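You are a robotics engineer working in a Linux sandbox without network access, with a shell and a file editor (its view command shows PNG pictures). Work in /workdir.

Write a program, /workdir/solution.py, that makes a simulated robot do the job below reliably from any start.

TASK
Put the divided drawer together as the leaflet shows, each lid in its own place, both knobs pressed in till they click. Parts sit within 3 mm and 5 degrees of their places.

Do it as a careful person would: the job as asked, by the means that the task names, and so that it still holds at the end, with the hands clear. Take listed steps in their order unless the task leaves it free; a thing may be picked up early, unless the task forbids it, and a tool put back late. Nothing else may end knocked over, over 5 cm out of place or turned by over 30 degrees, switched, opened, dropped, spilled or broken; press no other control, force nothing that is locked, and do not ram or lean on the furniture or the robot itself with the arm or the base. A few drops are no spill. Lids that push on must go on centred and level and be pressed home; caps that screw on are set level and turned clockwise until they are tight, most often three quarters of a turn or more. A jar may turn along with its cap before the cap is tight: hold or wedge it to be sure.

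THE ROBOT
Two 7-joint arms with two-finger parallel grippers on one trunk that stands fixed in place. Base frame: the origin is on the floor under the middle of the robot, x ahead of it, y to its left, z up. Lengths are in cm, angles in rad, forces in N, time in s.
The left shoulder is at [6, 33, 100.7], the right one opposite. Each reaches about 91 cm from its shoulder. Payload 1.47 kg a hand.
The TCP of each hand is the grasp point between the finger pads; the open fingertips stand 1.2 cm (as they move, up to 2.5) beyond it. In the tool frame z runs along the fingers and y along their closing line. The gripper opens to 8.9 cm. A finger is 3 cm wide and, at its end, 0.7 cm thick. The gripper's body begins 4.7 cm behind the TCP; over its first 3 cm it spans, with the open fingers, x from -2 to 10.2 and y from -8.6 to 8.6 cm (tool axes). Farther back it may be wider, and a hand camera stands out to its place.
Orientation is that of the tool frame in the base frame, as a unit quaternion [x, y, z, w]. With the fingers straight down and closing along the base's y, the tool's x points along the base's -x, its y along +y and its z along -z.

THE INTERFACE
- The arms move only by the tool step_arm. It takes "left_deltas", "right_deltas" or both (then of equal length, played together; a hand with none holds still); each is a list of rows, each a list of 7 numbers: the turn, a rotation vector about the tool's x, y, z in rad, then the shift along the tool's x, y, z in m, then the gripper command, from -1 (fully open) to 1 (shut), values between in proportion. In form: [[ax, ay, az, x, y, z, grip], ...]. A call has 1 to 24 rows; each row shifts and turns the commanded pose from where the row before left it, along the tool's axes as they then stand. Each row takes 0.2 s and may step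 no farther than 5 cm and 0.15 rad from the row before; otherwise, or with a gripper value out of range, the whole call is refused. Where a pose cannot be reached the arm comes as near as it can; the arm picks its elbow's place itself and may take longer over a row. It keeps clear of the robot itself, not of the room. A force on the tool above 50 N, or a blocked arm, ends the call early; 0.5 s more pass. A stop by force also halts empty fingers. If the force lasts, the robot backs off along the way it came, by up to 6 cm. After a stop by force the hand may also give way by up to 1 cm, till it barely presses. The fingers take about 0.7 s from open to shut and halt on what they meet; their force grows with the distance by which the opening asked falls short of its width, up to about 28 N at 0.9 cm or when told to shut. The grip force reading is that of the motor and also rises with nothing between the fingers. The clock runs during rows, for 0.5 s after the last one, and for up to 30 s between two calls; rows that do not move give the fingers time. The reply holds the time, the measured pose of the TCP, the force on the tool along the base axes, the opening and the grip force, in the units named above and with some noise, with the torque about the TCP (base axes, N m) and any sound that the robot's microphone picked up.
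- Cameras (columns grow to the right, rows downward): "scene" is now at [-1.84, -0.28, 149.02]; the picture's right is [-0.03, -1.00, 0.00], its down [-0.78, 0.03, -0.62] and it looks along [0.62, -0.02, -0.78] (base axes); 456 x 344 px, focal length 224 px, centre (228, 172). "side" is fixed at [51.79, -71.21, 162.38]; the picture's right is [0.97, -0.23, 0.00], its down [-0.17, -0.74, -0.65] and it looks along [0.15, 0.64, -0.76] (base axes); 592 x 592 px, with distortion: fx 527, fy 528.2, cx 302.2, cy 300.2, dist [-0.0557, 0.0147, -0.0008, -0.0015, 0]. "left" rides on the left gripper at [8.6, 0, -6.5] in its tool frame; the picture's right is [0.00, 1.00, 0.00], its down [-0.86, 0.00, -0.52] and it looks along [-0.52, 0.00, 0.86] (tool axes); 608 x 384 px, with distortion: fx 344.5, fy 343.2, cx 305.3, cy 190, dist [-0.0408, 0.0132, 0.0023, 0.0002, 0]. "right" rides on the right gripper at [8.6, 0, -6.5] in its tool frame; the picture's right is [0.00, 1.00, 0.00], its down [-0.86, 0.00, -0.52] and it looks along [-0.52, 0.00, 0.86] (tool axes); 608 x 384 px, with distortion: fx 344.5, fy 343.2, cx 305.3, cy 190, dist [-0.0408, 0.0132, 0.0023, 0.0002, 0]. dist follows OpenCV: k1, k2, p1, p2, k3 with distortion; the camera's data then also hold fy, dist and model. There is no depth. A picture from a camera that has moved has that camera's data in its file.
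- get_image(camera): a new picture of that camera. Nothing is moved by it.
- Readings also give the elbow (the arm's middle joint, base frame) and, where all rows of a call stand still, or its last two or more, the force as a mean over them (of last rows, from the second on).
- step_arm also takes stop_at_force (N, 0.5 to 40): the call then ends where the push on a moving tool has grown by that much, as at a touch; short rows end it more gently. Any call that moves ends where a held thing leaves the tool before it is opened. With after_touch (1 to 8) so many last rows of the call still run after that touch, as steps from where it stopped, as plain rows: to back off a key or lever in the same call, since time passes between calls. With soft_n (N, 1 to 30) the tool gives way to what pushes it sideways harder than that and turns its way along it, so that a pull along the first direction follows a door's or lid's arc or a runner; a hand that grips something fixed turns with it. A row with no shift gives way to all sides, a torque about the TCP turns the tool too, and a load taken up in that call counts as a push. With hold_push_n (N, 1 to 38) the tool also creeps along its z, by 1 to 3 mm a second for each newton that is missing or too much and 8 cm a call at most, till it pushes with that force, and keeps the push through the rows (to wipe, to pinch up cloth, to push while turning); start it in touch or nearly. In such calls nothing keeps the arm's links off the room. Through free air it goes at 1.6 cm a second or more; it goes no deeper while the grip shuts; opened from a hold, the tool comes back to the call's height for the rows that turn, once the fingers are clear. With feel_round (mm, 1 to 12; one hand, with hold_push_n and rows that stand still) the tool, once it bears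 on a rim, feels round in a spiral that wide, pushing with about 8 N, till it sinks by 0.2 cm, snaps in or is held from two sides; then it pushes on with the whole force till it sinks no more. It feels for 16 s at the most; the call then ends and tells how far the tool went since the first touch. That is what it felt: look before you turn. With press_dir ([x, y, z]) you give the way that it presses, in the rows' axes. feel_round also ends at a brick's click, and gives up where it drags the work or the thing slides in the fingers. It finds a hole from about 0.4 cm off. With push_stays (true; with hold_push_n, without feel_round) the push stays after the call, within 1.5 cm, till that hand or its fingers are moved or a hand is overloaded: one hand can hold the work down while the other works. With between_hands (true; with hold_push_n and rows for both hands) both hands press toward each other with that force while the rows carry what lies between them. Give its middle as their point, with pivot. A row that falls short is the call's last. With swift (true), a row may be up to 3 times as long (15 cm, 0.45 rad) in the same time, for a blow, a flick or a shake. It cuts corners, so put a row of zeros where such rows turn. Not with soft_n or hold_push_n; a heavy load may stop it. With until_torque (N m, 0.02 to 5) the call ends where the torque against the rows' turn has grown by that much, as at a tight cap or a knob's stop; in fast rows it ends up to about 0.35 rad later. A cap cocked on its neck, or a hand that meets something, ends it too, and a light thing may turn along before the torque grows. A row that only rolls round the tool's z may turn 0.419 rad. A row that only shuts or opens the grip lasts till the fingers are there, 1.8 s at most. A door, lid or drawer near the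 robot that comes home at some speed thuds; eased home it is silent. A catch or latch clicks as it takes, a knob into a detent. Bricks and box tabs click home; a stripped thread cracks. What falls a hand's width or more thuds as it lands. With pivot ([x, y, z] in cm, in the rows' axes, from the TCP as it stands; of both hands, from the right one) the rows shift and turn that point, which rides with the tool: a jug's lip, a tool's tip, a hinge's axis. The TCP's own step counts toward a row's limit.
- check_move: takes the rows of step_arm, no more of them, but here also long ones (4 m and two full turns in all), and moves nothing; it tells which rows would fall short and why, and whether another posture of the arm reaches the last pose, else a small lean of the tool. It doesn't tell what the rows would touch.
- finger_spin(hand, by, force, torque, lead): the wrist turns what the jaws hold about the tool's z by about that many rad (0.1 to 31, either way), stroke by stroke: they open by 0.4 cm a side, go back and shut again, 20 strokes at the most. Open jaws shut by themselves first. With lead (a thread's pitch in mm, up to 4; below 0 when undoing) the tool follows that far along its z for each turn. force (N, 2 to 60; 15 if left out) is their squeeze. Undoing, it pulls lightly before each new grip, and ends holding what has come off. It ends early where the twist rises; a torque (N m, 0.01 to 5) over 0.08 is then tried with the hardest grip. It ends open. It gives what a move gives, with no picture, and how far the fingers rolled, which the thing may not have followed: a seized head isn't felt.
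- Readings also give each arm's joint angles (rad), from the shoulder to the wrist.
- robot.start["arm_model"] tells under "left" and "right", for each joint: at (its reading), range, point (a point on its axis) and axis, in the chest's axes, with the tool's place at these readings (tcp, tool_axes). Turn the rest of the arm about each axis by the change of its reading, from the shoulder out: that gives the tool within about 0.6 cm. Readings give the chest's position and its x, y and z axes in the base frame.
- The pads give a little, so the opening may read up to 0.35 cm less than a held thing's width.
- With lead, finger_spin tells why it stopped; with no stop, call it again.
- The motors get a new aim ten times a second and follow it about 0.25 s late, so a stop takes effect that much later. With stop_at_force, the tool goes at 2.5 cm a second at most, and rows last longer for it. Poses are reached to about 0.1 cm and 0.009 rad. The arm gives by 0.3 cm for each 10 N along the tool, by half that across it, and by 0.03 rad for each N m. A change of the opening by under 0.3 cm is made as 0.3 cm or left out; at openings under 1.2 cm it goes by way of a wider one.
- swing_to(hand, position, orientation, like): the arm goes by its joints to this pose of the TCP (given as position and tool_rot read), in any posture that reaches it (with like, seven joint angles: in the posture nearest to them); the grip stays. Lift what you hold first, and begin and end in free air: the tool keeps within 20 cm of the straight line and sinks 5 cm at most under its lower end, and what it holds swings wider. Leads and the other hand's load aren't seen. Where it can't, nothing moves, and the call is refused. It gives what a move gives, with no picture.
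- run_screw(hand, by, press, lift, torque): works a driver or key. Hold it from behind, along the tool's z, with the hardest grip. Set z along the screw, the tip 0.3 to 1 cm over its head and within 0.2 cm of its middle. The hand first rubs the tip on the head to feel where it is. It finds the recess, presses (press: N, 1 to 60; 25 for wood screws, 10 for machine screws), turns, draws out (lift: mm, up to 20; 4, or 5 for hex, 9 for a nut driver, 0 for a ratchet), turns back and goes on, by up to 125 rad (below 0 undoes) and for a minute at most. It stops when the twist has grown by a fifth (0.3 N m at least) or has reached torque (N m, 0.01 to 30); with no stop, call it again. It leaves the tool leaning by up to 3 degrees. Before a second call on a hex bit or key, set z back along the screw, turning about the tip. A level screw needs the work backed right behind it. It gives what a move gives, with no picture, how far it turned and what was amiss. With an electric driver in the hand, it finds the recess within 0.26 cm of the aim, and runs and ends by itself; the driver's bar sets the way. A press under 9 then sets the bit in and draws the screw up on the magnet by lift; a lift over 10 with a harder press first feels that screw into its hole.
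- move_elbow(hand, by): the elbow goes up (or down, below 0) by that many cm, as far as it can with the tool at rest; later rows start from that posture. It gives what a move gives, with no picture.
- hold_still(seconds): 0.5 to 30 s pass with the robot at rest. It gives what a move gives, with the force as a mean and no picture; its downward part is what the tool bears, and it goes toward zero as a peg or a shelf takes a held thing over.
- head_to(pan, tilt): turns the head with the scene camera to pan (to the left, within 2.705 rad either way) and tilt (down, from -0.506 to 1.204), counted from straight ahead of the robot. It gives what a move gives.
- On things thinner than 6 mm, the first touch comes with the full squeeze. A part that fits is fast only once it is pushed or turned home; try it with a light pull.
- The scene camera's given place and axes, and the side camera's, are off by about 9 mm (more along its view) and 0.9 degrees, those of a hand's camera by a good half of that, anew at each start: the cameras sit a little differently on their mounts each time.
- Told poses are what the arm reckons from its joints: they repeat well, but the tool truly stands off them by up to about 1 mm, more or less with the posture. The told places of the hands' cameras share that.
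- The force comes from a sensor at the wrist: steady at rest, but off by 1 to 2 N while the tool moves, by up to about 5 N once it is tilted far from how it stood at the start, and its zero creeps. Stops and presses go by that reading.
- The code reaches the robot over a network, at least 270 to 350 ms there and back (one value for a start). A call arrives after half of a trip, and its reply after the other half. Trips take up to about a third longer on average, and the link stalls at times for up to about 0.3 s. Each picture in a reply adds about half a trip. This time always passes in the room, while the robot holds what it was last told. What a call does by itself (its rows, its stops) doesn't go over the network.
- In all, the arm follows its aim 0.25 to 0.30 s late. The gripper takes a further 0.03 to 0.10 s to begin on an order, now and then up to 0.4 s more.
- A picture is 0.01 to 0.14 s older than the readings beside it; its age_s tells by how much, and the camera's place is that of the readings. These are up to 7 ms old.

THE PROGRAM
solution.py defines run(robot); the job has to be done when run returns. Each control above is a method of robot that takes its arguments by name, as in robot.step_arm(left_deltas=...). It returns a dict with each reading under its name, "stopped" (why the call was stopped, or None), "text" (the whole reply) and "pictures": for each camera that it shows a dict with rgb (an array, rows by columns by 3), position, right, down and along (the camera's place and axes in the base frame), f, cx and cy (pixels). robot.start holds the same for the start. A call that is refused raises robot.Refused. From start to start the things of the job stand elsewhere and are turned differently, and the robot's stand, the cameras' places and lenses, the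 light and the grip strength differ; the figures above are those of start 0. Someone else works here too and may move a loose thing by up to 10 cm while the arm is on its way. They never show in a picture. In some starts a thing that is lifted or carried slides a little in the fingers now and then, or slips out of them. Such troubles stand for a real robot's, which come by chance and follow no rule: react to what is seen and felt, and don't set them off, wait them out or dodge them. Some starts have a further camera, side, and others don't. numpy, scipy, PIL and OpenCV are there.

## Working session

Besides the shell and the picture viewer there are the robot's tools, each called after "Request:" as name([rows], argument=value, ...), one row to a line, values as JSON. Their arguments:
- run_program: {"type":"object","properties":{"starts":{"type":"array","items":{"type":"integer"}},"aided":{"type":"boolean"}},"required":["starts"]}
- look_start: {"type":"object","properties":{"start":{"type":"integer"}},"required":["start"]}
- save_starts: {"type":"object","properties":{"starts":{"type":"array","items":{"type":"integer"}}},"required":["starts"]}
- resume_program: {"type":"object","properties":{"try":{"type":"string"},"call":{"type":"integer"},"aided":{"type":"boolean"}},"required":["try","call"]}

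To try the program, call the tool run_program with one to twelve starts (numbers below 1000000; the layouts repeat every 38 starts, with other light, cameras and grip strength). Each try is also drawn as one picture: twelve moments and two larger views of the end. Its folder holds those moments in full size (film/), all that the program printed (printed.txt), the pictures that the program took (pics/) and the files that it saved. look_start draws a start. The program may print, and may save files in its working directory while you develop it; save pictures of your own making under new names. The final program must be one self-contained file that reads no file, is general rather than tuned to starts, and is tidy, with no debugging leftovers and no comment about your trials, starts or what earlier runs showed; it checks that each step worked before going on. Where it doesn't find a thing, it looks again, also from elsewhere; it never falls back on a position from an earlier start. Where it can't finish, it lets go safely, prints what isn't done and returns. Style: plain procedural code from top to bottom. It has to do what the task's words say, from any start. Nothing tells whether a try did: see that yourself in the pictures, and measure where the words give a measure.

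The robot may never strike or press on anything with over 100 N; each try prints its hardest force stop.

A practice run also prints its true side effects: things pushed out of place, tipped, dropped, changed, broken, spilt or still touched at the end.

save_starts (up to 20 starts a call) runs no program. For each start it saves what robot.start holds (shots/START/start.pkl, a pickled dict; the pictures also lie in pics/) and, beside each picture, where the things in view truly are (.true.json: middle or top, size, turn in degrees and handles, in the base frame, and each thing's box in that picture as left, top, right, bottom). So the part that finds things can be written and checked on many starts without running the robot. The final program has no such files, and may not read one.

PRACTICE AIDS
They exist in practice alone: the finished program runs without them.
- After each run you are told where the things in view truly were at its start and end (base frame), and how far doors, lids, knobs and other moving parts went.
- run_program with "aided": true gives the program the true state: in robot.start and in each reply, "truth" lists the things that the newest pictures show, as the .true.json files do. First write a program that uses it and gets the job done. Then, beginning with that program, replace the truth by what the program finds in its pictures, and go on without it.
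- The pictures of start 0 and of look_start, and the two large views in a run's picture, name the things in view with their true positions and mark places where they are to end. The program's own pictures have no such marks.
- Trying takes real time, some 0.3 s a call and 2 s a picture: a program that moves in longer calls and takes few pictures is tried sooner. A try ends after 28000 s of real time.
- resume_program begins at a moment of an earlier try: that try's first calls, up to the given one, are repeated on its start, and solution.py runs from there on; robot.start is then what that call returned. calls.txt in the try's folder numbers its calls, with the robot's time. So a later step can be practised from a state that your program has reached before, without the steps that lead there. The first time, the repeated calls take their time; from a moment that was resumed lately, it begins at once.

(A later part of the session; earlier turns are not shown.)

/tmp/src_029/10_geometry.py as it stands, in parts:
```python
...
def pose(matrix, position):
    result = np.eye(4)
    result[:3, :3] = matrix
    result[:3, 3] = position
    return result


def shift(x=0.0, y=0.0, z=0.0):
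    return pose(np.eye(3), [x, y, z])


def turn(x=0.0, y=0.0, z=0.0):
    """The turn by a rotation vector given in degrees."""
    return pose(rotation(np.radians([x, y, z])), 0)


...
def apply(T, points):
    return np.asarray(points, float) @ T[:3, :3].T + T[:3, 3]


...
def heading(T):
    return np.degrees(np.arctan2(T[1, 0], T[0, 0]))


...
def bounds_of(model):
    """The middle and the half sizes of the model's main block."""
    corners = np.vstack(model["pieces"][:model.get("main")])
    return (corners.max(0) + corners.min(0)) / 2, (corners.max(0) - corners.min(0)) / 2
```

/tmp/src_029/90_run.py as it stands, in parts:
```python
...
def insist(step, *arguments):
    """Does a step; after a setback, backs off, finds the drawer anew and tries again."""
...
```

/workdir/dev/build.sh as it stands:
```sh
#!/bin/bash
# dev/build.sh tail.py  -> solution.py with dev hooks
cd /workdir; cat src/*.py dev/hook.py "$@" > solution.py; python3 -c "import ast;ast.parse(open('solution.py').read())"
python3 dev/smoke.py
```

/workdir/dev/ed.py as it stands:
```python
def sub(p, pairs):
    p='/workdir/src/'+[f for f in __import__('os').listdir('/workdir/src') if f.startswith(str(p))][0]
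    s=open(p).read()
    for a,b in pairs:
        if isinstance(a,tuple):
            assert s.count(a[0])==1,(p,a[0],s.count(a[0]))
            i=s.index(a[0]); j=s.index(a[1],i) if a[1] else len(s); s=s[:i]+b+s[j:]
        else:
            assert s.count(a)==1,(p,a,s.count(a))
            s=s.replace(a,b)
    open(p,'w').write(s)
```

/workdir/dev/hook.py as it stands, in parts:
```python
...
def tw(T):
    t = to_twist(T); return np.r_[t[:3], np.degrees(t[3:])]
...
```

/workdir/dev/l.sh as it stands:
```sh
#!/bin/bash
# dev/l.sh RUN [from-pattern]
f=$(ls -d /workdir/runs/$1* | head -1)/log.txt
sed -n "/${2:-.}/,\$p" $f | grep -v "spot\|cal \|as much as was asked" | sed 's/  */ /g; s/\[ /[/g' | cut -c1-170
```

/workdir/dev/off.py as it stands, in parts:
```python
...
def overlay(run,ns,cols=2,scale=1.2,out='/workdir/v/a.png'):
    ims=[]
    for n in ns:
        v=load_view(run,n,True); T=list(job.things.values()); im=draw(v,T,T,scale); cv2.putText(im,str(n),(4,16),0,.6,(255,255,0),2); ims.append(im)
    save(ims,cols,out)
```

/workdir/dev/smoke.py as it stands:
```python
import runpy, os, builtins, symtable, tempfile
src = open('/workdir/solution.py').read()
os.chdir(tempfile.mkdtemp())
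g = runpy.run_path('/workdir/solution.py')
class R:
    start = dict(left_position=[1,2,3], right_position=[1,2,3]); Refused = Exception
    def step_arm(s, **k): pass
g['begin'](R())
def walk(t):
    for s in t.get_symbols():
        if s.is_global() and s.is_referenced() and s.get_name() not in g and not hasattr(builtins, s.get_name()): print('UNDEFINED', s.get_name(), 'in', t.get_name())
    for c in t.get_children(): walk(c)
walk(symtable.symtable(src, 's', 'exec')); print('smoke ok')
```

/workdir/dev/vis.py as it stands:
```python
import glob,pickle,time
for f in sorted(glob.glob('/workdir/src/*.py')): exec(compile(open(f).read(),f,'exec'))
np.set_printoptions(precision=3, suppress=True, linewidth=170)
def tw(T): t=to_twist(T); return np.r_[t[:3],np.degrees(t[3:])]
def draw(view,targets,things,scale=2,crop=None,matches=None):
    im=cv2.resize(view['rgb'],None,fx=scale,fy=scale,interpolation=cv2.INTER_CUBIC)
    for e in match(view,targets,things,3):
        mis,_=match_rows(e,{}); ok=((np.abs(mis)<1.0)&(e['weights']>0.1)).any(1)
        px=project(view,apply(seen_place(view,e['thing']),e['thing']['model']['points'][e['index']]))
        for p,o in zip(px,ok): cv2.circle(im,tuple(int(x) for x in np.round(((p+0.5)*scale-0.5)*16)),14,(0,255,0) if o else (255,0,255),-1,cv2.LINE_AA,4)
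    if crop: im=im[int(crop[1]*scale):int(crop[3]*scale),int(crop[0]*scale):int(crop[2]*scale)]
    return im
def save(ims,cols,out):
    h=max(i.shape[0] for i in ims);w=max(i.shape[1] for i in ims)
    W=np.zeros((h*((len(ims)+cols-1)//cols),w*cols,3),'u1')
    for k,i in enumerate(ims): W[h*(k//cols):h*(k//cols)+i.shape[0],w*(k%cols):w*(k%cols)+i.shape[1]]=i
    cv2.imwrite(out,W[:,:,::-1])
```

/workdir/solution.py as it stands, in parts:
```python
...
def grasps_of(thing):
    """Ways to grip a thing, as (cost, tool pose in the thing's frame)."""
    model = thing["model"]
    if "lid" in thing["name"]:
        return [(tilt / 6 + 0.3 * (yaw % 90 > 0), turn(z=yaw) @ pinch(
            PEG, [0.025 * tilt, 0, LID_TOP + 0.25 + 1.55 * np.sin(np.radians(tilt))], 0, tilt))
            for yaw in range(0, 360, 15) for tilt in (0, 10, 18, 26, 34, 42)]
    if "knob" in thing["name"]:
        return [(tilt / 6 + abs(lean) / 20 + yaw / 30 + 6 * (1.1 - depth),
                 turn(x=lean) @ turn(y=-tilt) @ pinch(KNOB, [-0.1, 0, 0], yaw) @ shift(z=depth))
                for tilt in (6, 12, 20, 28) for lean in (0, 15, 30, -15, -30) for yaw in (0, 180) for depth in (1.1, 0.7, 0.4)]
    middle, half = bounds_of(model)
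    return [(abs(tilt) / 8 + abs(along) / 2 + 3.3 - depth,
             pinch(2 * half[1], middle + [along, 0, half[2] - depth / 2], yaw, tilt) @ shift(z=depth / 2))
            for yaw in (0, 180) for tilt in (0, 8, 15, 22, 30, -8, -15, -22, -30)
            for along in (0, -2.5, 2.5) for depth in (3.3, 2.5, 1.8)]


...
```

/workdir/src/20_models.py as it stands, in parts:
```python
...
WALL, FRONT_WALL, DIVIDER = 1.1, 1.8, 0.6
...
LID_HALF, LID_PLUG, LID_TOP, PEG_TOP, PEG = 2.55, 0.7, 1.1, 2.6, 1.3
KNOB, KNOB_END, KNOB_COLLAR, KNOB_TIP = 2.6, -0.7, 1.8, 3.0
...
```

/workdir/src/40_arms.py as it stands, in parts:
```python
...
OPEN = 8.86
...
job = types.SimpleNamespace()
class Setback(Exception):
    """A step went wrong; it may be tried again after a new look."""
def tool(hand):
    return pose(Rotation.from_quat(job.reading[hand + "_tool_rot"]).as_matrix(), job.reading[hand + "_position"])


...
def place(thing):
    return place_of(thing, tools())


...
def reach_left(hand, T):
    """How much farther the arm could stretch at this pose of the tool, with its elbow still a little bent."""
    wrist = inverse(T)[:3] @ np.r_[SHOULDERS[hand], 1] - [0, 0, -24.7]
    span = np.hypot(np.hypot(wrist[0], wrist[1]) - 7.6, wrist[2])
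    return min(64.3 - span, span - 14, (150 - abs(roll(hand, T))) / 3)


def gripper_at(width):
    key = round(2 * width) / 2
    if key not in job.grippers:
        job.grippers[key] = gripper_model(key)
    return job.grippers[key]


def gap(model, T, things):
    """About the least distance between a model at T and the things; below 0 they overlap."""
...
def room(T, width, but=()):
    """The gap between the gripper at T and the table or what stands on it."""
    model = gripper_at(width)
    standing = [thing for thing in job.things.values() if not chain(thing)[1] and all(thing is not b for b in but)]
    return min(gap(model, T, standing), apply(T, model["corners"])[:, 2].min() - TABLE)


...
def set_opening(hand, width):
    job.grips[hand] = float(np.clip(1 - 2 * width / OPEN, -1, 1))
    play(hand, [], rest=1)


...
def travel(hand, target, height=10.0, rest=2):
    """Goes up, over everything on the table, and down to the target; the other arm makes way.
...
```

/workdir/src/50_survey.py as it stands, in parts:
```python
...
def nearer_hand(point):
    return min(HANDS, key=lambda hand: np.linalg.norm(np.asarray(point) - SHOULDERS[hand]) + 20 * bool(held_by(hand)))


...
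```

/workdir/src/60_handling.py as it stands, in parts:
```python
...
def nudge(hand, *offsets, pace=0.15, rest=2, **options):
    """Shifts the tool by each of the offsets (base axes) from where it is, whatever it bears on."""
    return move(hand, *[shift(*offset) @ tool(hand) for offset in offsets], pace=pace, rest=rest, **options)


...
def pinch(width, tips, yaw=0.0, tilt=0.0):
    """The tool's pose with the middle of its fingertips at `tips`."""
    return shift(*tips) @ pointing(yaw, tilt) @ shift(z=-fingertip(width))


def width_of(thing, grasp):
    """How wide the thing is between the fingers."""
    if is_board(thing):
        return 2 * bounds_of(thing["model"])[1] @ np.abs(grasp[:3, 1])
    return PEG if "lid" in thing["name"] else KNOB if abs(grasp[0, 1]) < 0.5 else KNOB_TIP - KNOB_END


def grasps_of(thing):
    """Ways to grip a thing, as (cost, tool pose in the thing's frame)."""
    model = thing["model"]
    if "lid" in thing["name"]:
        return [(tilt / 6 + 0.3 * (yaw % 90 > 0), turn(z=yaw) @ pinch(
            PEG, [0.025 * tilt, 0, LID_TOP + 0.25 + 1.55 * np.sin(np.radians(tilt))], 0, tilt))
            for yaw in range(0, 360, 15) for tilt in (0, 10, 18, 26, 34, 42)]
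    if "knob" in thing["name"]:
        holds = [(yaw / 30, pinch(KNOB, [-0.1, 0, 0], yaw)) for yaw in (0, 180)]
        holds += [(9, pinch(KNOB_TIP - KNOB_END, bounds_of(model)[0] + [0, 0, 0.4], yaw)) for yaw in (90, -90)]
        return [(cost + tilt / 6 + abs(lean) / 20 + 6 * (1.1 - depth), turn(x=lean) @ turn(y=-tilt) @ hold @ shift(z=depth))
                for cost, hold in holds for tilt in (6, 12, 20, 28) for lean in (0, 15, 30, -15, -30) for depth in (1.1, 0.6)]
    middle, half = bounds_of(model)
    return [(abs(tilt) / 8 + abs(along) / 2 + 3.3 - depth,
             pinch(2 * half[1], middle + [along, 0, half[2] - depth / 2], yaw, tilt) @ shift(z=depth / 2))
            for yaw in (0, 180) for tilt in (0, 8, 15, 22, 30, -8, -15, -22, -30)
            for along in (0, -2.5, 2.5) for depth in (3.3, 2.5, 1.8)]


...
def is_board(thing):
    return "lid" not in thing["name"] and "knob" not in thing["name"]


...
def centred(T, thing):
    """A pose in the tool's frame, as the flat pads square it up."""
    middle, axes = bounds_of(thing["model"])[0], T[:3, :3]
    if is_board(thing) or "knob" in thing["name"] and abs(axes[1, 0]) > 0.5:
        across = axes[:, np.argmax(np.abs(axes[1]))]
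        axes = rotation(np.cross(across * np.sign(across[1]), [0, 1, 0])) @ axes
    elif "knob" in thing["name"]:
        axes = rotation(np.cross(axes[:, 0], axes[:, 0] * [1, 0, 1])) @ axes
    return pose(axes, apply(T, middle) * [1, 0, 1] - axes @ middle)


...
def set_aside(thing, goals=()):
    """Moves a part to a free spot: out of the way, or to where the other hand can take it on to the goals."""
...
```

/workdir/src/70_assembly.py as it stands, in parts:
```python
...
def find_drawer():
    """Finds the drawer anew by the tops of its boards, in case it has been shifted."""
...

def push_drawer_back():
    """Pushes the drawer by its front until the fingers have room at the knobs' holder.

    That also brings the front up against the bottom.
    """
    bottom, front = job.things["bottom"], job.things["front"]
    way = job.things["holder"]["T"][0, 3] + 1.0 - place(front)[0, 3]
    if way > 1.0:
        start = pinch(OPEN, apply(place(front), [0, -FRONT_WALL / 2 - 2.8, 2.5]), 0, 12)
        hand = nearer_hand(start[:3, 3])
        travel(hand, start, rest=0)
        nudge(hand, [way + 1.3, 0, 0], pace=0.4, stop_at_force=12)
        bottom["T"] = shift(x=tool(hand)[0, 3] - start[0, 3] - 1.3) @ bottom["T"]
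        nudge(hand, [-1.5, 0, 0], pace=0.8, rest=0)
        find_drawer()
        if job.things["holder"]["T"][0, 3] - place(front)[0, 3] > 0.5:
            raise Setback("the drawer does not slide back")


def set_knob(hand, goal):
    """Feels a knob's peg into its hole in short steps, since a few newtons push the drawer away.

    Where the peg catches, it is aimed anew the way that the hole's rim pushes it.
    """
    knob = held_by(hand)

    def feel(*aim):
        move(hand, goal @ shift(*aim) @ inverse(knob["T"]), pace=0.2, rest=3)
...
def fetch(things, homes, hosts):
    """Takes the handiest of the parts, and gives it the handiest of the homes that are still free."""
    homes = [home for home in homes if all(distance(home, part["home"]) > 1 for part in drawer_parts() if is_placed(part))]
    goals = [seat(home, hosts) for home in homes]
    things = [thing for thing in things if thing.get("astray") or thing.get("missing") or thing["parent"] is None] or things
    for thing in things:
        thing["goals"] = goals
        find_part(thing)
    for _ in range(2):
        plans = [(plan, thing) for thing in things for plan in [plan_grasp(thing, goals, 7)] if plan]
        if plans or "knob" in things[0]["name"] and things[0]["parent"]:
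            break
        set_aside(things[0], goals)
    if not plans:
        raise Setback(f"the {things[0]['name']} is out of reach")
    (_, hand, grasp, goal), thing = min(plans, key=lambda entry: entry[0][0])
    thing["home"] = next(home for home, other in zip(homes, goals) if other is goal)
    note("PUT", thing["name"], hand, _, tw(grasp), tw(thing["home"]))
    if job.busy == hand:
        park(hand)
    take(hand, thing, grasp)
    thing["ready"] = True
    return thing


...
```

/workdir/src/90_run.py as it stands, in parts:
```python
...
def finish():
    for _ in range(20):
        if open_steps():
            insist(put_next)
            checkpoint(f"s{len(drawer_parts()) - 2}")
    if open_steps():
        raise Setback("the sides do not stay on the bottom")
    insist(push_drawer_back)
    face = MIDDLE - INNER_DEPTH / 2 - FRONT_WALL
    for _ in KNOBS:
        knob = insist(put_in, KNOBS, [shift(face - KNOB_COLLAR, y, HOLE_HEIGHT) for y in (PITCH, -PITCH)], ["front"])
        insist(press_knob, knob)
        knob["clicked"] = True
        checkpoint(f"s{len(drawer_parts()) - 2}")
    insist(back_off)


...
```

```bash
cd /workdir && cat > /tmp/e8.py <<'EOF'
exec(open('/workdir/dev/ed.py').read())
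sub(60,[('''        holds = [(yaw / 30, pinch(KNOB, [-0.1, 0, 0], yaw)) for yaw in (0, 180)]
        holds += [(9, pinch(KNOB_TIP - KNOB_END, bounds_of(model)[0] + [0, 0, 0.4], yaw)) for yaw in (90, -90)]
        return [(cost + tilt / 6 + abs(lean) / 20 + 6 * (1.1 - depth), turn(x=lean) @ turn(y=-tilt) @ hold @ shift(z=depth))
                for cost, hold in holds for tilt in (6, 12, 20, 28) for lean in (0, 15, 30, -15, -30) for depth in (1.1, 0.6)]
''','''        return [(tilt / 6 + abs(lean) / 20 + yaw / 30 + 6 * (1.1 - depth),
                 turn(x=lean) @ turn(y=-tilt) @ pinch(KNOB, [-0.1, 0, 0], yaw) @ shift(z=depth))
                for tilt in (6, 12, 20, 28) for lean in (0, 15, 30, -15) for yaw in (0, 180) for depth in (1.1, 0.7, 0.4)]
'''),
('''    return PEG if "lid" in thing["name"] else KNOB if abs(grasp[0, 1]) < 0.5 else KNOB_TIP - KNOB_END
''','''    return PEG if "lid" in thing["name"] else KNOB
'''),
('''    if is_board(thing) or "knob" in thing["name"] and abs(axes[1, 0]) > 0.5:
        across = axes''','''    if is_board(thing):
        across = axes''')])
src=open('/workdir/src/70_assembly.py').read()
a=src.index('def push_drawer_back():'); b=src.index('def set_knob(')
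src=src[:a]+'''def push_drawer_back(behind):
    """Pushes the drawer by its front till that stands so far behind the knobs' holder, to make room for the knobs.

    That also brings the front up against the bottom.
    """
    bottom, front = job.things["bottom"], job.things["front"]
    goal = job.things["holder"]["T"][0, 3] + behind
    for _ in range(4):
        way = goal - place(front)[0, 3]
        if way < 1.5:
            return
        start = pinch(4.5, apply(place(front), [0, -FRONT_WALL / 2 - 2.8, 3.3]), heading(bottom["T"]), 12)
        hand = nearer_hand(start[:3, 3])
        set_opening(hand, 4.5)
        travel(hand, start, rest=0)
        nudge(hand, [way + 1.3, 0, 0], pace=0.4, stop_at_force=12)
        bottom["T"] = shift(x=tool(hand)[0, 3] - start[0, 3] - 1.3) @ bottom["T"]
        nudge(hand, [-1.5, 0, 0], [-1.5, 0, 6], pace=0.8, rest=0)
        set_opening(hand, OPEN)
        find_drawer()
    raise Setback("the drawer does not slide back")


'''+src[b:]
open('/workdir/src/70_assembly.py','w').write(src)
sub(70,[('''        if plans or "knob" in things[0]["name"] and things[0]["parent"]:
            break
        set_aside(things[0], goals)
''','''        if plans:
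            break
        if "knob" in things[0]["name"]:
            push_drawer_back(10)
            raise Setback(f"there is no room at the {things[0]['name']}")
        set_aside(things[0], goals)
''')])
sub(90,[("insist(push_drawer_back)","insist(push_drawer_back, 6)")])
EOF
python3 /tmp/e8.py; grep -n "def fetch" -A32 src/70_assembly.py | head -24; for s in 305 327 332 308; do dev/l.sh 030_start$s 'CHECKPOINT s12' | head -4; done
```

```text
376:def fetch(things, homes, hosts):
377-    """Takes the handiest of the parts, and gives it the handiest of the homes that are still free."""
378-    homes = [home for home in homes if all(distance(home, part["home"]) > 1 for part in drawer_parts() if is_placed(part))]
379-    goals = [seat(home, hosts) for home in homes]
380-    things = [thing for thing in things if thing.get("astray") or thing.get("missing") or thing["parent"] is None] or things
381-    for thing in things:
382-        thing["goals"] = goals
383-        find_part(thing)
384-    for _ in range(2):
385-        plans = [(plan, thing) for thing in things for plan in [plan_grasp(thing, goals, 7)] if plan]
386-        if plans:
387-            break
388-        if "knob" in things[0]["name"]:
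389-            push_drawer_back(10)
390-            raise Setback(f"there is no room at the {things[0]['name']}")
391-        set_aside(things[0], goals)
392-    if not plans:
393-        raise Setback(f"the {things[0]['name']} is out of reach")
394-    (_, hand, grasp, goal), thing = min(plans, key=lambda entry: entry[0][0])
395-    thing["home"] = next(home for home, other in zip(homes, goals) if other is goal)
396-    note("PUT", thing["name"], hand, _, tw(grasp), tw(thing["home"]))
397-    if job.busy == hand:
398-        park(hand)
399-    take(hand, thing, grasp)
[817] CHECKPOINT s12 cpu 109.332 robot time 1744.7
[825] find drawer 0.774 [-0.465 -0.087 -0.04 -0.019 0.121 -0.662] 0.786
[825] PUT left knob right 1.405 [-0.244 0. 1.367 179.753 -0. 9.42 ] [-11.65 -5.2 3.85 0. 0. 0. ]
[831] take left knob right [-0.043 0.16 0.004 -0.063 -0.042 -0.251] 0.648 0.557 54
[685] CHECKPOINT s12 cpu 77.496 robot time 1447.0
[693] find drawer 0.724 [0.116 -0.114 0.002 -0.081 0.029 0.911] 0.833
[693] SETBACK the drawer does not slide back
[699] find drawer 0.756 [0.043 -0.01 0.048 -0.038 0.067 -0.05 ] 0.819
[669] CHECKPOINT s12 cpu 80.916 robot time 1358.9
[677] find drawer 0.691 [-0.159 0.067 -0.076 -0.04 0.131 0.475] 0.879
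[677] SETBACK the drawer does not slide back
[683] find drawer 0.738 [-0.016 -0.027 -0.055 -0.031 0.074 0.015] 0.873
[675] CHECKPOINT s12 cpu 83.229 robot time 1446.0
[683] find drawer 0.755 [-0.509 0.178 -0.01 -0.045 0.256 0.006] 0.849
[683] PUT left knob right 1.348 [-0.244 0. 1.367 179.753 -0. 9.42 ] [-11.65 -5.2 3.85 0. 0. 0. ]
[689] take left knob right [0.001 0.139 0.007 -0.086 -0.046 -0.695] 0.678 0.626 59
```

```bash
cd /workdir && dev/build.sh dev/r10.py && cp -r src /tmp/src_031
```

```text
UNDEFINED k in top
smoke ok
```

Request:
run_program(starts=[327,308,202,330,320,340])

```text
start 327: the program ran to its end; ended at 1746 s after 806 calls; force stops 0; side effects: none; picture: runs/031_start327/film.png
truly, at the start (base frame, cm): drawer bottom middle [63.8, 7.9, 74.5], turned 19.0 degrees; left drawer side middle [62.7, 23.5, 78.1], turned -90.0 degrees; right drawer side middle [65.7, -21.5, 78.1], turned -90.0 degrees; drawer back middle [62.0, 37.0, 77.6], turned 0.0 degrees; oak drawer front middle [62.0, 42.0, 78.1], turned 0.0 degrees; long divider middle [62.0, 32.5, 76.6], turned 0.0 degrees; long divider middle [62.0, 28.0, 76.6], turned 0.0 degrees; short divider middle [65.0, -26.0, 76.6], turned 0.0 degrees; short divider middle [65.0, -30.5, 76.6], turned 0.0 degrees; short divider middle [65.0, -35.0, 76.6], turned 0.0 degrees; short divider middle [65.0, -39.5, 76.6], turned 0.0 degrees; walnut lid middle [65.9, -48.7, 75.3], turned -142.0 degrees; maple lid middle [44.8, -30.6, 75.3], turned -83.0 degrees; cherry lid middle [51.5, -47.6, 75.3], turned 161.0 degrees; walnut knob middle [48.1, -12.9, 76.9], turned -90.0 degrees; walnut knob middle [48.1, -18.1, 76.9], turned -90.0 degrees
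truly, at the end (base frame, cm): drawer bottom middle [67.8, 5.5, 74.5], turned 90.0 degrees; left drawer side middle [68.1, 18.7, 77.5], turned -90.0 degrees; right drawer side middle [68.2, -7.8, 77.5], turned -90.0 degrees; drawer back middle [75.4, 5.5, 78.0], turned -90.0 degrees; oak drawer front middle [58.8, 5.4, 77.5], turned -90.0 degrees; long divider middle [70.0, 5.5, 77.0], turned -90.0 degrees; long divider middle [64.8, 5.5, 77.0], turned -90.0 degrees; short divider middle [67.3, 13.3, 77.0], turned 0.0 degrees; short divider middle [67.3, 8.1, 77.0], turned 0.0 degrees; short divider middle [67.4, 2.9, 77.0], turned 0.0 degrees; short divider middle [67.4, -2.3, 77.0], turned 0.0 degrees; walnut lid middle [67.3, 10.7, 79.6], turned -90.0 degrees; maple lid middle [67.4, 5.5, 79.6], turned -89.0 degrees; cherry lid middle [67.4, 0.3, 79.6], turned -180.0 degrees; walnut knob middle [15.9, -10.3, 5.6], turned 134.0 degrees; walnut knob middle [48.1, -18.1, 76.9], turned -90.0 degrees
Not finished: there is no room at the left knob. Not in place: left knob, right knob.

start 308: the program ran to its end; ended at 2117 s after 911 calls; force stops 0; side effects: drawer knob2 on the floor; picture: runs/031_start308/film.png
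truly, at the start (base frame, cm): drawer bottom middle [67.1, 12.2, 74.5], turned 173.0 degrees; left drawer side middle [67.7, 28.5, 78.1], turned -90.0 degrees; right drawer side middle [70.7, -16.5, 78.1], turned -90.0 degrees; drawer back middle [67.0, 42.0, 77.6], turned 0.0 degrees; oak drawer front middle [67.0, 47.0, 78.1], turned 0.0 degrees; long divider middle [67.0, 37.5, 76.6], turned 0.0 degrees; long divider middle [67.0, 33.0, 76.6], turned 0.0 degrees; short divider middle [70.0, -21.0, 76.6], turned 0.0 degrees; short divider middle [70.0, -25.5, 76.6], turned 0.0 degrees; short divider middle [70.0, -30.0, 76.6], turned 0.0 degrees; short divider middle [70.0, -34.5, 76.6], turned 0.0 degrees; walnut lid middle [74.9, -43.3, 75.3], turned 6.0 degrees; maple lid middle [55.7, -23.8, 75.3], turned -139.0 degrees; cherry lid middle [64.0, -10.2, 75.3], turned 28.0 degrees; walnut knob middle [53.1, -7.9, 76.9], turned -90.0 degrees; walnut knob middle [53.1, -13.1, 76.9], turned -90.0 degrees
truly, at the end (base frame, cm): drawer bottom middle [69.0, 10.5, 74.5], turned 91.0 degrees; left drawer side middle [69.1, 23.8, 77.5], turned -89.0 degrees; right drawer side middle [69.5, -2.7, 77.5], turned -89.0 degrees; drawer back middle [76.7, 10.7, 78.0], turned -89.0 degrees; oak drawer front middle [60.1, 10.3, 77.5], turned -89.0 degrees; long divider middle [71.2, 10.6, 77.0], turned -89.0 degrees; long divider middle [66.0, 10.5, 77.0], turned -89.0 degrees; short divider middle [68.5, 18.3, 77.0], turned 1.0 degrees; short divider middle [68.6, 13.1, 77.0], turned 1.0 degrees; short divider middle [68.7, 7.9, 77.0], turned 1.0 degrees; short divider middle [68.8, 2.7, 77.0], turned 1.0 degrees; walnut lid middle [68.5, 15.7, 79.6], turned 1.0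 degrees; maple lid middle [68.6, 10.5, 79.6], turned -179.0 degrees; cherry lid middle [68.7, 5.3, 79.6], turned 1.0 degrees; walnut knob middle [58.3, 15.5, 77.8], turned -89.0 degrees; walnut knob middle [23.6, -2.9, 1.0], turned 72.0 degrees
Not finished: the right knob was not found. Not in place: right knob.

start 202: the program ran to its end; ended at 1733 s after 829 calls; force stops 0; side effects: none; picture: runs/031_start202/film.png
truly, at the start (base frame, cm): drawer bottom middle [54.3, 15.6, 74.5], turned 6.0 degrees; left drawer side middle [47.7, 28.5, 78.1], turned -90.0 degrees; right drawer side middle [50.7, -16.5, 78.1], turned -90.0 degrees; drawer back middle [47.0, 42.0, 77.6], turned 0.0 degrees; oak drawer front middle [47.0, 47.0, 78.1], turned 0.0 degrees; long divider middle [47.0, 37.5, 76.6], turned 0.0 degrees; long divider middle [47.0, 33.0, 76.6], turned 0.0 degrees; short divider middle [50.0, -21.0, 76.6], turned 0.0 degrees; short divider middle [50.0, -25.5, 76.6], turned 0.0 degrees; short divider middle [50.0, -30.0, 76.6], turned 0.0 degrees; short divider middle [50.0, -34.5, 76.6], turned 0.0 degrees; walnut lid middle [35.5, -25.6, 75.3], turned 115.0 degrees; maple lid middle [35.7, -39.1, 75.3], turned 173.0 degrees; cherry lid middle [45.9, -47.2, 75.3], turned 149.0 degrees; walnut knob middle [33.1, -7.9, 76.9], turned -90.0 degrees; walnut knob middle [33.1, -13.1, 76.9], turned -90.0 degrees
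truly, at the end (base frame, cm): drawer bottom middle [52.8, 10.4, 74.5], turned -91.0 degrees; left drawer side middle [53.5, 23.6, 77.5], turned -91.0 degrees; right drawer side middle [52.8, -2.9, 77.5], turned -91.0 degrees; drawer back middle [60.5, 10.2, 78.0], turned -91.0 degrees; oak drawer front middle [43.8, 10.6, 77.5], turned -91.0 degrees; long divider middle [55.0, 10.4, 77.0], turned -91.0 degrees; long divider middle [49.8, 10.5, 77.0], turned -91.0 degrees; short divider middle [52.6, 18.2, 77.0], turned -1.0 degrees; short divider middle [52.5, 13.0, 77.0], turned -1.0 degrees; short divider middle [52.3, 7.8, 77.0], turned -1.0 degrees; short divider middle [52.2, 2.6, 77.0], turned -1.0 degrees; walnut lid middle [52.6, 15.6, 79.6], turned 179.0 degrees; maple lid middle [52.4, 10.4, 79.6], turned -91.0 degrees; cherry lid middle [52.3, 5.3, 79.6], turned -91.0 degrees; walnut knob middle [42.3, 15.8, 77.8], turned -91.0 degrees; walnut knob middle [31.5, -10.7, 75.0], turned 12.0 degrees
Not finished: there is no room at the right knob. Not in place: right knob.

start 330: the program ran to its end; ended at 1937 s after 872 calls; force stops 0; side effects: drawer knob2 on the floor; picture: runs/031_start330/film.png
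truly, at the start (base frame, cm): drawer bottom middle [66.6, 15.7, 74.5], turned -170.0 degrees; left drawer side middle [62.7, 38.5, 78.1], turned -90.0 degrees; right drawer side middle [65.7, -6.5, 78.1], turned -90.0 degrees; drawer back middle [62.0, 52.0, 77.6], turned 0.0 degrees; oak drawer front middle [62.0, 57.0, 78.1], turned 0.0 degrees; long divider middle [62.0, 47.5, 76.6], turned 0.0 degrees; long divider middle [62.0, 43.0, 76.6], turned 0.0 degrees; short divider middle [65.0, -11.0, 76.6], turned 0.0 degrees; short divider middle [65.0, -15.5, 76.6], turned 0.0 degrees; short divider middle [65.0, -20.0, 76.6], turned 0.0 degrees; short divider middle [65.0, -24.5, 76.6], turned 0.0 degrees; walnut lid middle [57.1, -34.2, 75.3], turned -44.0 degrees; maple lid middle [47.4, -30.3, 75.3], turned -57.0 degrees; cherry lid middle [49.3, -12.7, 75.3], turned -154.0 degrees; walnut knob middle [48.1, 2.1, 76.9], turned -90.0 degrees; walnut knob middle [48.1, -3.1, 76.9], turned -90.0 degrees
truly, at the end (base frame, cm): drawer bottom middle [64.2, 20.5, 74.5], turned 89.0 degrees; left drawer side middle [64.8, 33.7, 77.5], turned -91.0 degrees; right drawer side middle [64.3, 7.2, 77.5], turned -91.0 degrees; drawer back middle [71.9, 20.3, 78.0], turned -91.0 degrees; oak drawer front middle [55.3, 20.6, 77.5], turned -91.0 degrees; long divider middle [66.5, 20.4, 77.0], turned -91.0 degrees; long divider middle [61.3, 20.6, 77.0], turned -91.0 degrees; short divider middle [64.0, 28.3, 77.0], turned -1.0 degrees; short divider middle [63.9, 23.1, 77.0], turned -1.0 degrees; short divider middle [63.8, 17.9, 77.0], turned -1.0 degrees; short divider middle [63.7, 12.7, 77.0], turned -1.0 degrees; walnut lid middle [63.9, 25.7, 79.6], turned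 -1.0 degrees; maple lid middle [63.8, 20.5, 79.6], turned -1.0 degrees; cherry lid middle [63.7, 15.3, 79.6], turned -91.0 degrees; walnut knob middle [53.7, 25.9, 77.8], turned -91.0 degrees; walnut knob middle [20.1, 24.6, 1.0], turned 31.0 degrees
Not finished: the right knob was not found. Not in place: right knob.

start 320: the program ran to its end; ended at 1411 s after 611 calls; force stops 0; side effects: none; picture: runs/031_start320/film.png
truly, at the start (base frame, cm): drawer bottom middle [74.9, 14.1, 74.5], turned -103.0 degrees; left drawer side middle [72.7, 38.5, 78.1], turned -90.0 degrees; right drawer side middle [75.7, -6.5, 78.1], turned -90.0 degrees; drawer back middle [72.0, 52.0, 77.6], turned 0.0 degrees; oak drawer front middle [72.0, 57.0, 78.1], turned 0.0 degrees; long divider middle [72.0, 47.5, 76.6], turned 0.0 degrees; long divider middle [72.0, 43.0, 76.6], turned 0.0 degrees; short divider middle [75.0, -11.0, 76.6], turned 0.0 degrees; short divider middle [75.0, -15.5, 76.6], turned 0.0 degrees; short divider middle [75.0, -20.0, 76.6], turned 0.0 degrees; short divider middle [75.0, -24.5, 76.6], turned 0.0 degrees; walnut lid middle [64.7, -33.4, 75.3], turned 112.0 degrees; maple lid middle [78.6, -37.5, 75.3], turned 55.0 degrees; cherry lid middle [59.3, 28.0, 75.3], turned -178.0 degrees; walnut knob middle [58.1, 2.1, 76.9], turned -90.0 degrees; walnut knob middle [58.1, -3.1, 76.9], turned -90.0 degrees
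truly, at the end (base frame, cm): drawer bottom middle [63.9, 20.4, 74.5], turned -89.0 degrees; left drawer side middle [64.0, 33.6, 77.5], turned -89.0 degrees; right drawer side middle [63.9, 7.0, 77.5], turned -90.0 degrees; drawer back middle [71.3, 20.3, 78.0], turned -90.0 degrees; oak drawer front middle [54.7, 20.2, 77.5], turned -90.0 degrees; long divider middle [65.8, 20.3, 77.0], turned -90.0 degrees; long divider middle [60.6, 20.2, 77.0], turned -90.0 degrees; short divider middle [63.2, 28.0, 77.0], turned 1.0 degrees; short divider middle [66.6, -4.7, 76.0], turned 90.0 degrees; short divider middle [75.0, -20.0, 76.6], turned 0.0 degrees; short divider middle [75.0, -24.5, 76.6], turned 0.0 degrees; walnut lid middle [64.7, -33.4, 75.3], turned 112.0 degrees; maple lid middle [78.6, -37.5, 75.3], turned 55.0 degrees; cherry lid middle [61.9, -11.2, 75.3], turned 180.0 degrees; walnut knob middle [58.1, 2.1, 76.9], turned -90.0 degrees; walnut knob middle [58.1, -3.1, 76.9], turned -90.0 degrees
Not finished: the fingers met something at the short divider 2. Not in place: short divider 2, short divider 3, short divider 4, left knob, right knob, walnut lid, maple lid, cherry lid.

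start 340: the program ran to its end; ended at 2371 s after 1028 calls; force stops 0; side effects: drawer knob2 on the floor; picture: runs/031_start340/film.png
truly, at the start (base frame, cm): drawer bottom middle [69.3, 8.1, 74.5], turned -58.0 degrees; left drawer side middle [72.7, 33.5, 78.1], turned -90.0 degrees; right drawer side middle [75.7, -11.5, 78.1], turned -90.0 degrees; drawer back middle [72.0, 47.0, 77.6], turned 0.0 degrees; oak drawer front middle [72.0, 52.0, 78.1], turned 0.0 degrees; long divider middle [72.0, 42.5, 76.6], turned 0.0 degrees; long divider middle [72.0, 38.0, 76.6], turned 0.0 degrees; short divider middle [75.0, -16.0, 76.6], turned 0.0 degrees; short divider middle [75.0, -20.5, 76.6], turned 0.0 degrees; short divider middle [75.0, -25.0, 76.6], turned 0.0 degrees; short divider middle [75.0, -29.5, 76.6], turned 0.0 degrees; walnut lid middle [59.6, -20.2, 75.3], turned -133.0 degrees; maple lid middle [84.2, -38.5, 75.3], turned 133.0 degrees; cherry lid middle [60.2, -32.3, 75.3], turned -169.0 degrees; walnut knob middle [58.1, -2.9, 76.9], turned -90.0 degrees; walnut knob middle [58.1, -8.1, 76.9], turned -90.0 degrees
truly, at the end (base frame, cm): drawer bottom middle [74.1, 15.6, 74.5], turned -87.0 degrees; left drawer side middle [73.7, 28.8, 77.5], turned -88.0 degrees; right drawer side middle [74.9, 2.3, 77.5], turned -88.0 degrees; drawer back middle [81.7, 15.9, 78.0], turned -87.0 degrees; oak drawer front middle [65.1, 15.2, 77.5], turned -87.0 degrees; long divider middle [76.3, 15.6, 77.0], turned -87.0 degrees; long divider middle [71.1, 15.4, 77.0], turned -87.0 degrees; short divider middle [73.3, 23.3, 77.0], turned -178.0 degrees; short divider middle [73.5, 18.2, 77.0], turned 2.0 degrees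; short divider middle [73.8, 13.0, 77.0], turned 2.0 degrees; short divider middle [74.0, 7.8, 77.0], turned 2.0 degrees; walnut lid middle [73.4, 20.7, 79.6], turned -88.0 degrees; maple lid middle [73.6, 15.6, 79.6], turned -178.0 degrees; cherry lid middle [73.9, 10.4, 79.6], turned -178.0 degrees; walnut knob middle [63.7, 10.0, 77.8], turned -87.0 degrees; walnut knob middle [24.7, 10.9, 1.8], turned -81.0 degrees
Not finished: the right knob was not found. Not in place: right knob.
```

```bash
cd /workdir; for s in 327 308 202 330 340; do echo == $s; dev/l.sh 031_start$s 'CHECKPOINT s12' | grep -E "DROPP|FOUND|SETBACK|thud" | cut -c1-140 | awk '!s[substr($0,7,40)]++' | head -8; done; dev/l.sh 031_start320 'PUT short divider 2' | grep -v "fallen?" | head -50
```

```text
== 327
[713] SOUND heard: thud, thud
[713] DROPPED left knob [50.097 0.33 81.533 -0.086 -0.271 0.342]
[714] SETBACK the right arm was stopped: the held thing left the tool
[731] SETBACK the left knob was not found
[741] FOUND left knob [55.017 -8.707 75.317 1.132 15.289 8.161] from [50.1 0.33 81.543 -0.084 -0.385 0.342]
[751] SETBACK there is no room at the left knob
[770] SETBACK the fingers did not close on the left knob
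[780] FOUND left knob [58.863 -8.674 75.265 -0.006 17.352 -0.006] from [55.017 -8.707 75.317 1.132 15.289 8.161]
== 308
[713] DROPPED left knob [55.099 4.792 77.969 -0.115 -0.206 1.928]
[714] SETBACK the right arm was stopped: the held thing left the tool
[724] FOUND left knob [52.265 4.486 75.372 -2.834 19.156 6.053] from [55.099 4.792 77.979 -0.115 -0.206 1.928]
[788] SOUND heard: thud, thud
[788] DROPPED right knob [55.511 4.998 83.906 0.12 -0.007 1. ]
[807] SETBACK the right knob was not found
== 202
[687] DROPPED left knob [35.608 5.386 77.954 0.059 -0.126 -0.155]
[695] SETBACK the left knob misses its hole
[706] FOUND left knob [35.904 6.153 75.316 2.313 18.177 -9.031] from [34.228 5.616 78.004 0.055 -0.126 -0.041]
[768] SOUND heard: thud
[768] DROPPED right knob [35.991 2.074 83.968 0.025 0.055 -0.47 ]
[769] SETBACK the right arm was stopped: the held thing left the tool
[779] FOUND right knob [31.538 -9.773 75.244 14.481 12.485 -92.589] from [35.981 2.064 83.958 0.025 0.055 -0.47 ]
[789] SETBACK there is no room at the right knob
== 330
[671] DROPPED left knob [46.234 4.795 84.116 -0.219 -5.544 -0.009]
[672] SETBACK the left arm was stopped: the held thing left the tool
[683] FOUND left knob [46.044 1.217 75.28 1.05 18.315 7.465] from [46.234 4.785 84.116 -0.219 -5.544 -0.009]
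[748] DROPPED right knob [47.956 2.252 83.952 -0.23 -4.496 0.1 ]
[749] SOUND heard: thud
[766] SETBACK the right knob was not found
== 340
[828] DROPPED left knob [55.042 -2.968 84.036 0.01 -6.02 -0.229]
[829] SETBACK the right arm was stopped: the held thing left the tool
[839] FOUND left knob [51.724 4.785 75.356 -18.387 11.657 98.261] from [55.032 -2.968 84.016 0.01 -6.02 -0.229]
[903] SOUND heard: thud, thud, thud, thud
[903] DROPPED right knob [58.439 1.408 83.991 -0.39 -4.272 1.013]
[904] SETBACK the left arm was stopped: the held thing left the tool
[921] SETBACK the right knob was not found
[1007] SETBACK the right knob was not found
[426] PUT short divider 2 left 2.09 [-0. -0. 3.167 0. 180. 0. ] [-0.55 2.6 1. 0. 0. 180. ]
[432] take short divider 2 left [0.149 -0.058 -0.001 -0.012 -0.002 0.132] 0.862 0.668 246
[436] SETBACK the fingers met something at the short divider 2
[446] FOUND short divider 2 [66.581 -4.668 74.123 -0.421 -0.777 90.257] from [66.608 -4.633 73.999 -0.008 -0.011 90.213]
[450] find drawer 0.784 [-0.027 0.017 -0.042 0.02 0.005 -0.014] 0.809
[450] PUT short divider 2 left 2.055 [-0. -0. 3.167 0. 180. 0. ] [-0.55 2.6 1. 0. 0. 180. ]
[456] take short divider 2 left [0.017 -0.008 -0.002 0.025 -0.001 -0.046] 0.85 0.712 247
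[460] SETBACK the fingers met something at the short divider 2
[462] SOUND left hand out of reach, approached as far as the arm can: row 1 (row 1: the arm is stretched; short by 3.0 cm and 0.0 rad)
[470] FOUND short divider 2 [66.576 -4.671 74.242 -2.262 0.901 90.03 ] from [66.588 -4.651 73.998 0.02 0.018 90.214]
[474] find drawer 0.771 [0.006 -0.032 -0.016 0.012 -0.011 -0.026] 0.818
[474] PUT short divider 2 left 2.055 [-0. -0. 3.167 0. 180. 0. ] [-0.55 2.6 1. 0. 0. 180. ]
[480] take short divider 2 left [0.029 -0.028 -0. 0.015 -0.002 0.19 ] 0.845 0.663 245
[484] SETBACK the fingers met something at the short divider 2
[486] SOUND left hand out of reach, approached as far as the arm can: row 1 (row 1: the arm is stretched; short by 3.1 cm and 0.0 rad)
[495] FOUND short divider 2 [66.596 -4.649 74.167 0.417 -1.723 90.392] from [66.605 -4.643 74. 0.014 0.01 90.217]
[499] find drawer 0.778 [-0.014 0.028 -0.02 0.027 -0.024 -0.005] 0.819
[499] PUT short divider 2 left 2.057 [-0. -0. 3.167 0. 180. 0. ] [-0.55 2.6 1. 0. 0. 180. ]
[505] take short divider 2 left [-0.005 -0.01 -0.003 0.012 -0.001 -0.194] 0.784 0.639 245
[509] SETBACK the fingers met something at the short divider 2
[511] SOUND left hand out of reach, approached as far as the arm can: row 1 (row 1: the arm is stretched; short by 2.9 cm and 0.0 rad)
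[520] FOUND short divider 2 [66.59 -4.657 74.211 -1.348 -0.177 90.159] from [66.606 -4.654 73.997 0.011 0.009 90.214]
[524] find drawer 0.761 [0. 0.003 -0.038 -0.025 -0.027 0.03 ] 0.817
[524] PUT short divider 2 left 2.058 [-0. -0. 3.167 0. 180. 0. ] [-0.55 2.6 1. 0. 0. 180. ]
[530] take short divider 2 left [0.01 -0.001 -0.001 0.018 -0.002 0.056] 0.846 0.663 246
[534] SETBACK the fingers met something at the short divider 2
[536] SOUND left hand out of reach, approached as far as the arm can: row 1 (row 1: the arm is stretched; short by 2.9 cm and 0.0 rad)
[544] FOUND short divider 2 [66.597 -4.665 74.208 -1.354 -0.248 90.157] from [66.592 -4.647 73.999 0.015 0.013 90.212]
[548] find drawer 0.782 [0.001 0.016 -0.024 0.009 -0.052 -0.059] 0.828
[548] PUT short divider 2 left 2.068 [-0. -0. 3.167 0. 180. 0. ] [-0.55 2.6 1. 0. 0. 180. ]
[554] take short divider 2 left [0.061 -0.009 -0.001 0.034 -0.002 0.063] 0.854 0.724 246
[558] SETBACK the fingers met something at the short divider 2
[560] SOUND left hand out of reach, approached as far as the arm can: row 1 (row 1: the arm is stretched; short by 3.5 cm and 0.0 rad)
[569] FOUND short divider 2 [66.59 -4.672 74.193 -1.427 0.072 90.139] from [66.606 -4.604 73.999 0.028 0.025 90.217]
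[573] find drawer 0.761 [-0.005 -0.005 -0.049 0.053 -0.003 -0.022] 0.84
[573] PUT short divider 2 left 2.066 [-0. -0. 3.167 0. 180. 0. ] [-0.55 2.6 1. 0. 0. 180. ]
[579] take short divider 2 left [-0.002 -0.019 -0.003 -0.004 -0.001 0.074] 0.868 0.693 243
[583] SETBACK the fingers met something at the short divider 2
[593] FOUND short divider 2 [66.62 -4.661 74.142 -0.685 -0.843 90.24 ] from [66.609 -4.674 73.997 -0.002 -0.004 90.209]
[597] find drawer 0.789 [0. -0.088 -0.01 0.079 -0.044 -0.051] 0.819
[597] PUT short divider 2 left 2.085 [-0. -0. 3.167 0. 180. 0. ] [-0.55 2.6 1. 0. 0. 180. ]
[603] take short divider 2 left [0.022 0.017 -0.002 0.037 -0.001 -0.043] 0.78 0.642 245
[607] SETBACK the fingers met something at the short divider 2
```

```bash
cd /workdir && dev/l.sh 031_start320 'PUT short divider 1' | grep -E "aside|down|SETBACK|PUT" | head -8; dev/l.sh 031_start320 'CHECKPOINT s6' | head -8;  grep -E "^\[43[3-6]\]" runs/031_start320/log.txt | cut -c1-250; grep -E "^(42[7-9]|43[0-8]) " runs/031_start320/joints.txt; cat > /tmp/b.py <<'EOF'
exec(open('/workdir/dev/off.py').read())
overlay('031_start320',[432,456],2,1.1)
d=job.things['short divider 2']; g=pinch(0.6,[0,0,0.7],180)
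T=place(d)@pose(Rotation.from_rotvec(np.radians([0,180,0])).as_matrix(),[0,0,3.167]); print(tw(T),reach_left('left',T),room(T,2.2,[d]))
for t in job.things.values(): 
    if gap(gripper_at(2.2),T,[t])<2: print(t['name'],gap(gripper_at(2.2),T,[t]))
EOF
python3 /tmp/b.py
```

```text
[345] PUT short divider 1 left 0.641 [0. 0. 3.167 180. 0. 0. ] [-0.55 7.8 1. 0. 0. 0. ]
[407] aside short divider 2 right [66.503 -4.926 74. 0. 0. 90. ] 1.566
[423] down short divider 2 [0.144 -0.047 0.048 -0.006 -0.153 0.081] [0. 0.2 0.6 -9. 2. 0. ]
[426] PUT short divider 2 left 2.09 [-0. -0. 3.167 0. 180. 0. ] [-0.55 2.6 1. 0. 0. 180. ]
[436] SETBACK the fingers met something at the short divider 2
[450] PUT short divider 2 left 2.055 [-0. -0. 3.167 0. 180. 0. ] [-0.55 2.6 1. 0. 0. 180. ]
[460] SETBACK the fingers met something at the short divider 2
[474] PUT short divider 2 left 2.055 [-0. -0. 3.167 0. 180. 0. ] [-0.55 2.6 1. 0. 0. 180. ]
[407] CHECKPOINT s6 cpu 62.565 robot time 889.5
[407] aside short divider 2 right [66.503 -4.926 74. 0. 0. 90. ] 1.566
[413] take short divider 2 right [-0.046 -0.011 0.051 0.005 0.03 -0.141] 0.98 0.833 152
[418] gripped 0.6 25.6 [-0.21 -1.36 -0.2 ]
[419] first 0.986 [0.037 0.075 -0.034 -0.005 0.146 0.004]
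[423] down short divider 2 [0.144 -0.047 0.048 -0.006 -0.153 0.081] [0. 0.2 0.6 -9. 2. 0. ]
[426] PUT short divider 2 left 2.09 [-0. -0. 3.167 0. 180. 0. ] [-0.55 2.6 1. 0. 0. 180. ]
[432] take short divider 2 left [0.149 -0.058 -0.001 -0.012 -0.002 0.132] 0.862 0.668 246
[435] STOP step_arm stopped in row 7 (left hand): the force on the tool changed by as much as was asked; the commanded pose now lies on the row's line, as far along as th
[436] SETBACK the fingers met something at the short divider 2
427 step_arm left [ 32.  43. 106.] [-0.26 -0.7  -0.07  2.37 -0.04  1.47 -0.31] [ -8.  29. 127.]
428 step_arm right [ 32. -43. 106.] [-0.64 -0.71  0.19  2.37  0.12  1.48 -0.51] [ -5. -23. 126.]
429 swing_to right [ 32. -43. 106.] [-0.26 -0.7  -0.08  2.37 -0.04  1.47 -0.31] [ -8. -30. 127.]
430 step_arm left [66. -4. 85.] [ 0.42  1.05  0.32  0.8  -0.28  1.33 -0.92] [ 31.  20. 111.]
431 step_arm left [66. -4. 82.] [ 0.41  1.06  0.31  0.88 -0.29  1.24 -0.9 ] [ 31.  20. 111.]
433 step_arm left [66. -4. 82.] [ 0.41  1.06  0.31  0.88 -0.29  1.24 -0.9 ] [ 31.  20. 111.]
434 step_arm left [67. -5. 81.] [ 0.43  1.13  0.31  0.78 -0.29  1.25 -0.91] [ 31.  20. 109.]
435 step_arm left [67. -5. 78.] [ 0.44  1.2   0.3   0.74 -0.29  1.24 -0.91] [ 32.  19. 107.]
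436 step_arm left [67. -5. 81.] [ 0.44  1.15  0.3   0.74 -0.29  1.29 -0.92] [ 31.  19. 108.]
437 step_arm left [66. -5. 89.] [ 0.49  1.18  0.29  0.44 -0.27  1.54 -0.96] [ 31.  18. 107.]
438 step_arm left [ 32.  43. 106.] [-0.18 -0.7  -0.13  2.37 -0.08  1.46 -0.27] [ -9.  31. 126.]
[  66.59    -4.651   77.165  127.505 -127.03    -0.029] 0.5448424727774182 0.3589432185280681
right rack 0.3589432185280681
short divider 2 0.6999999999999997
```

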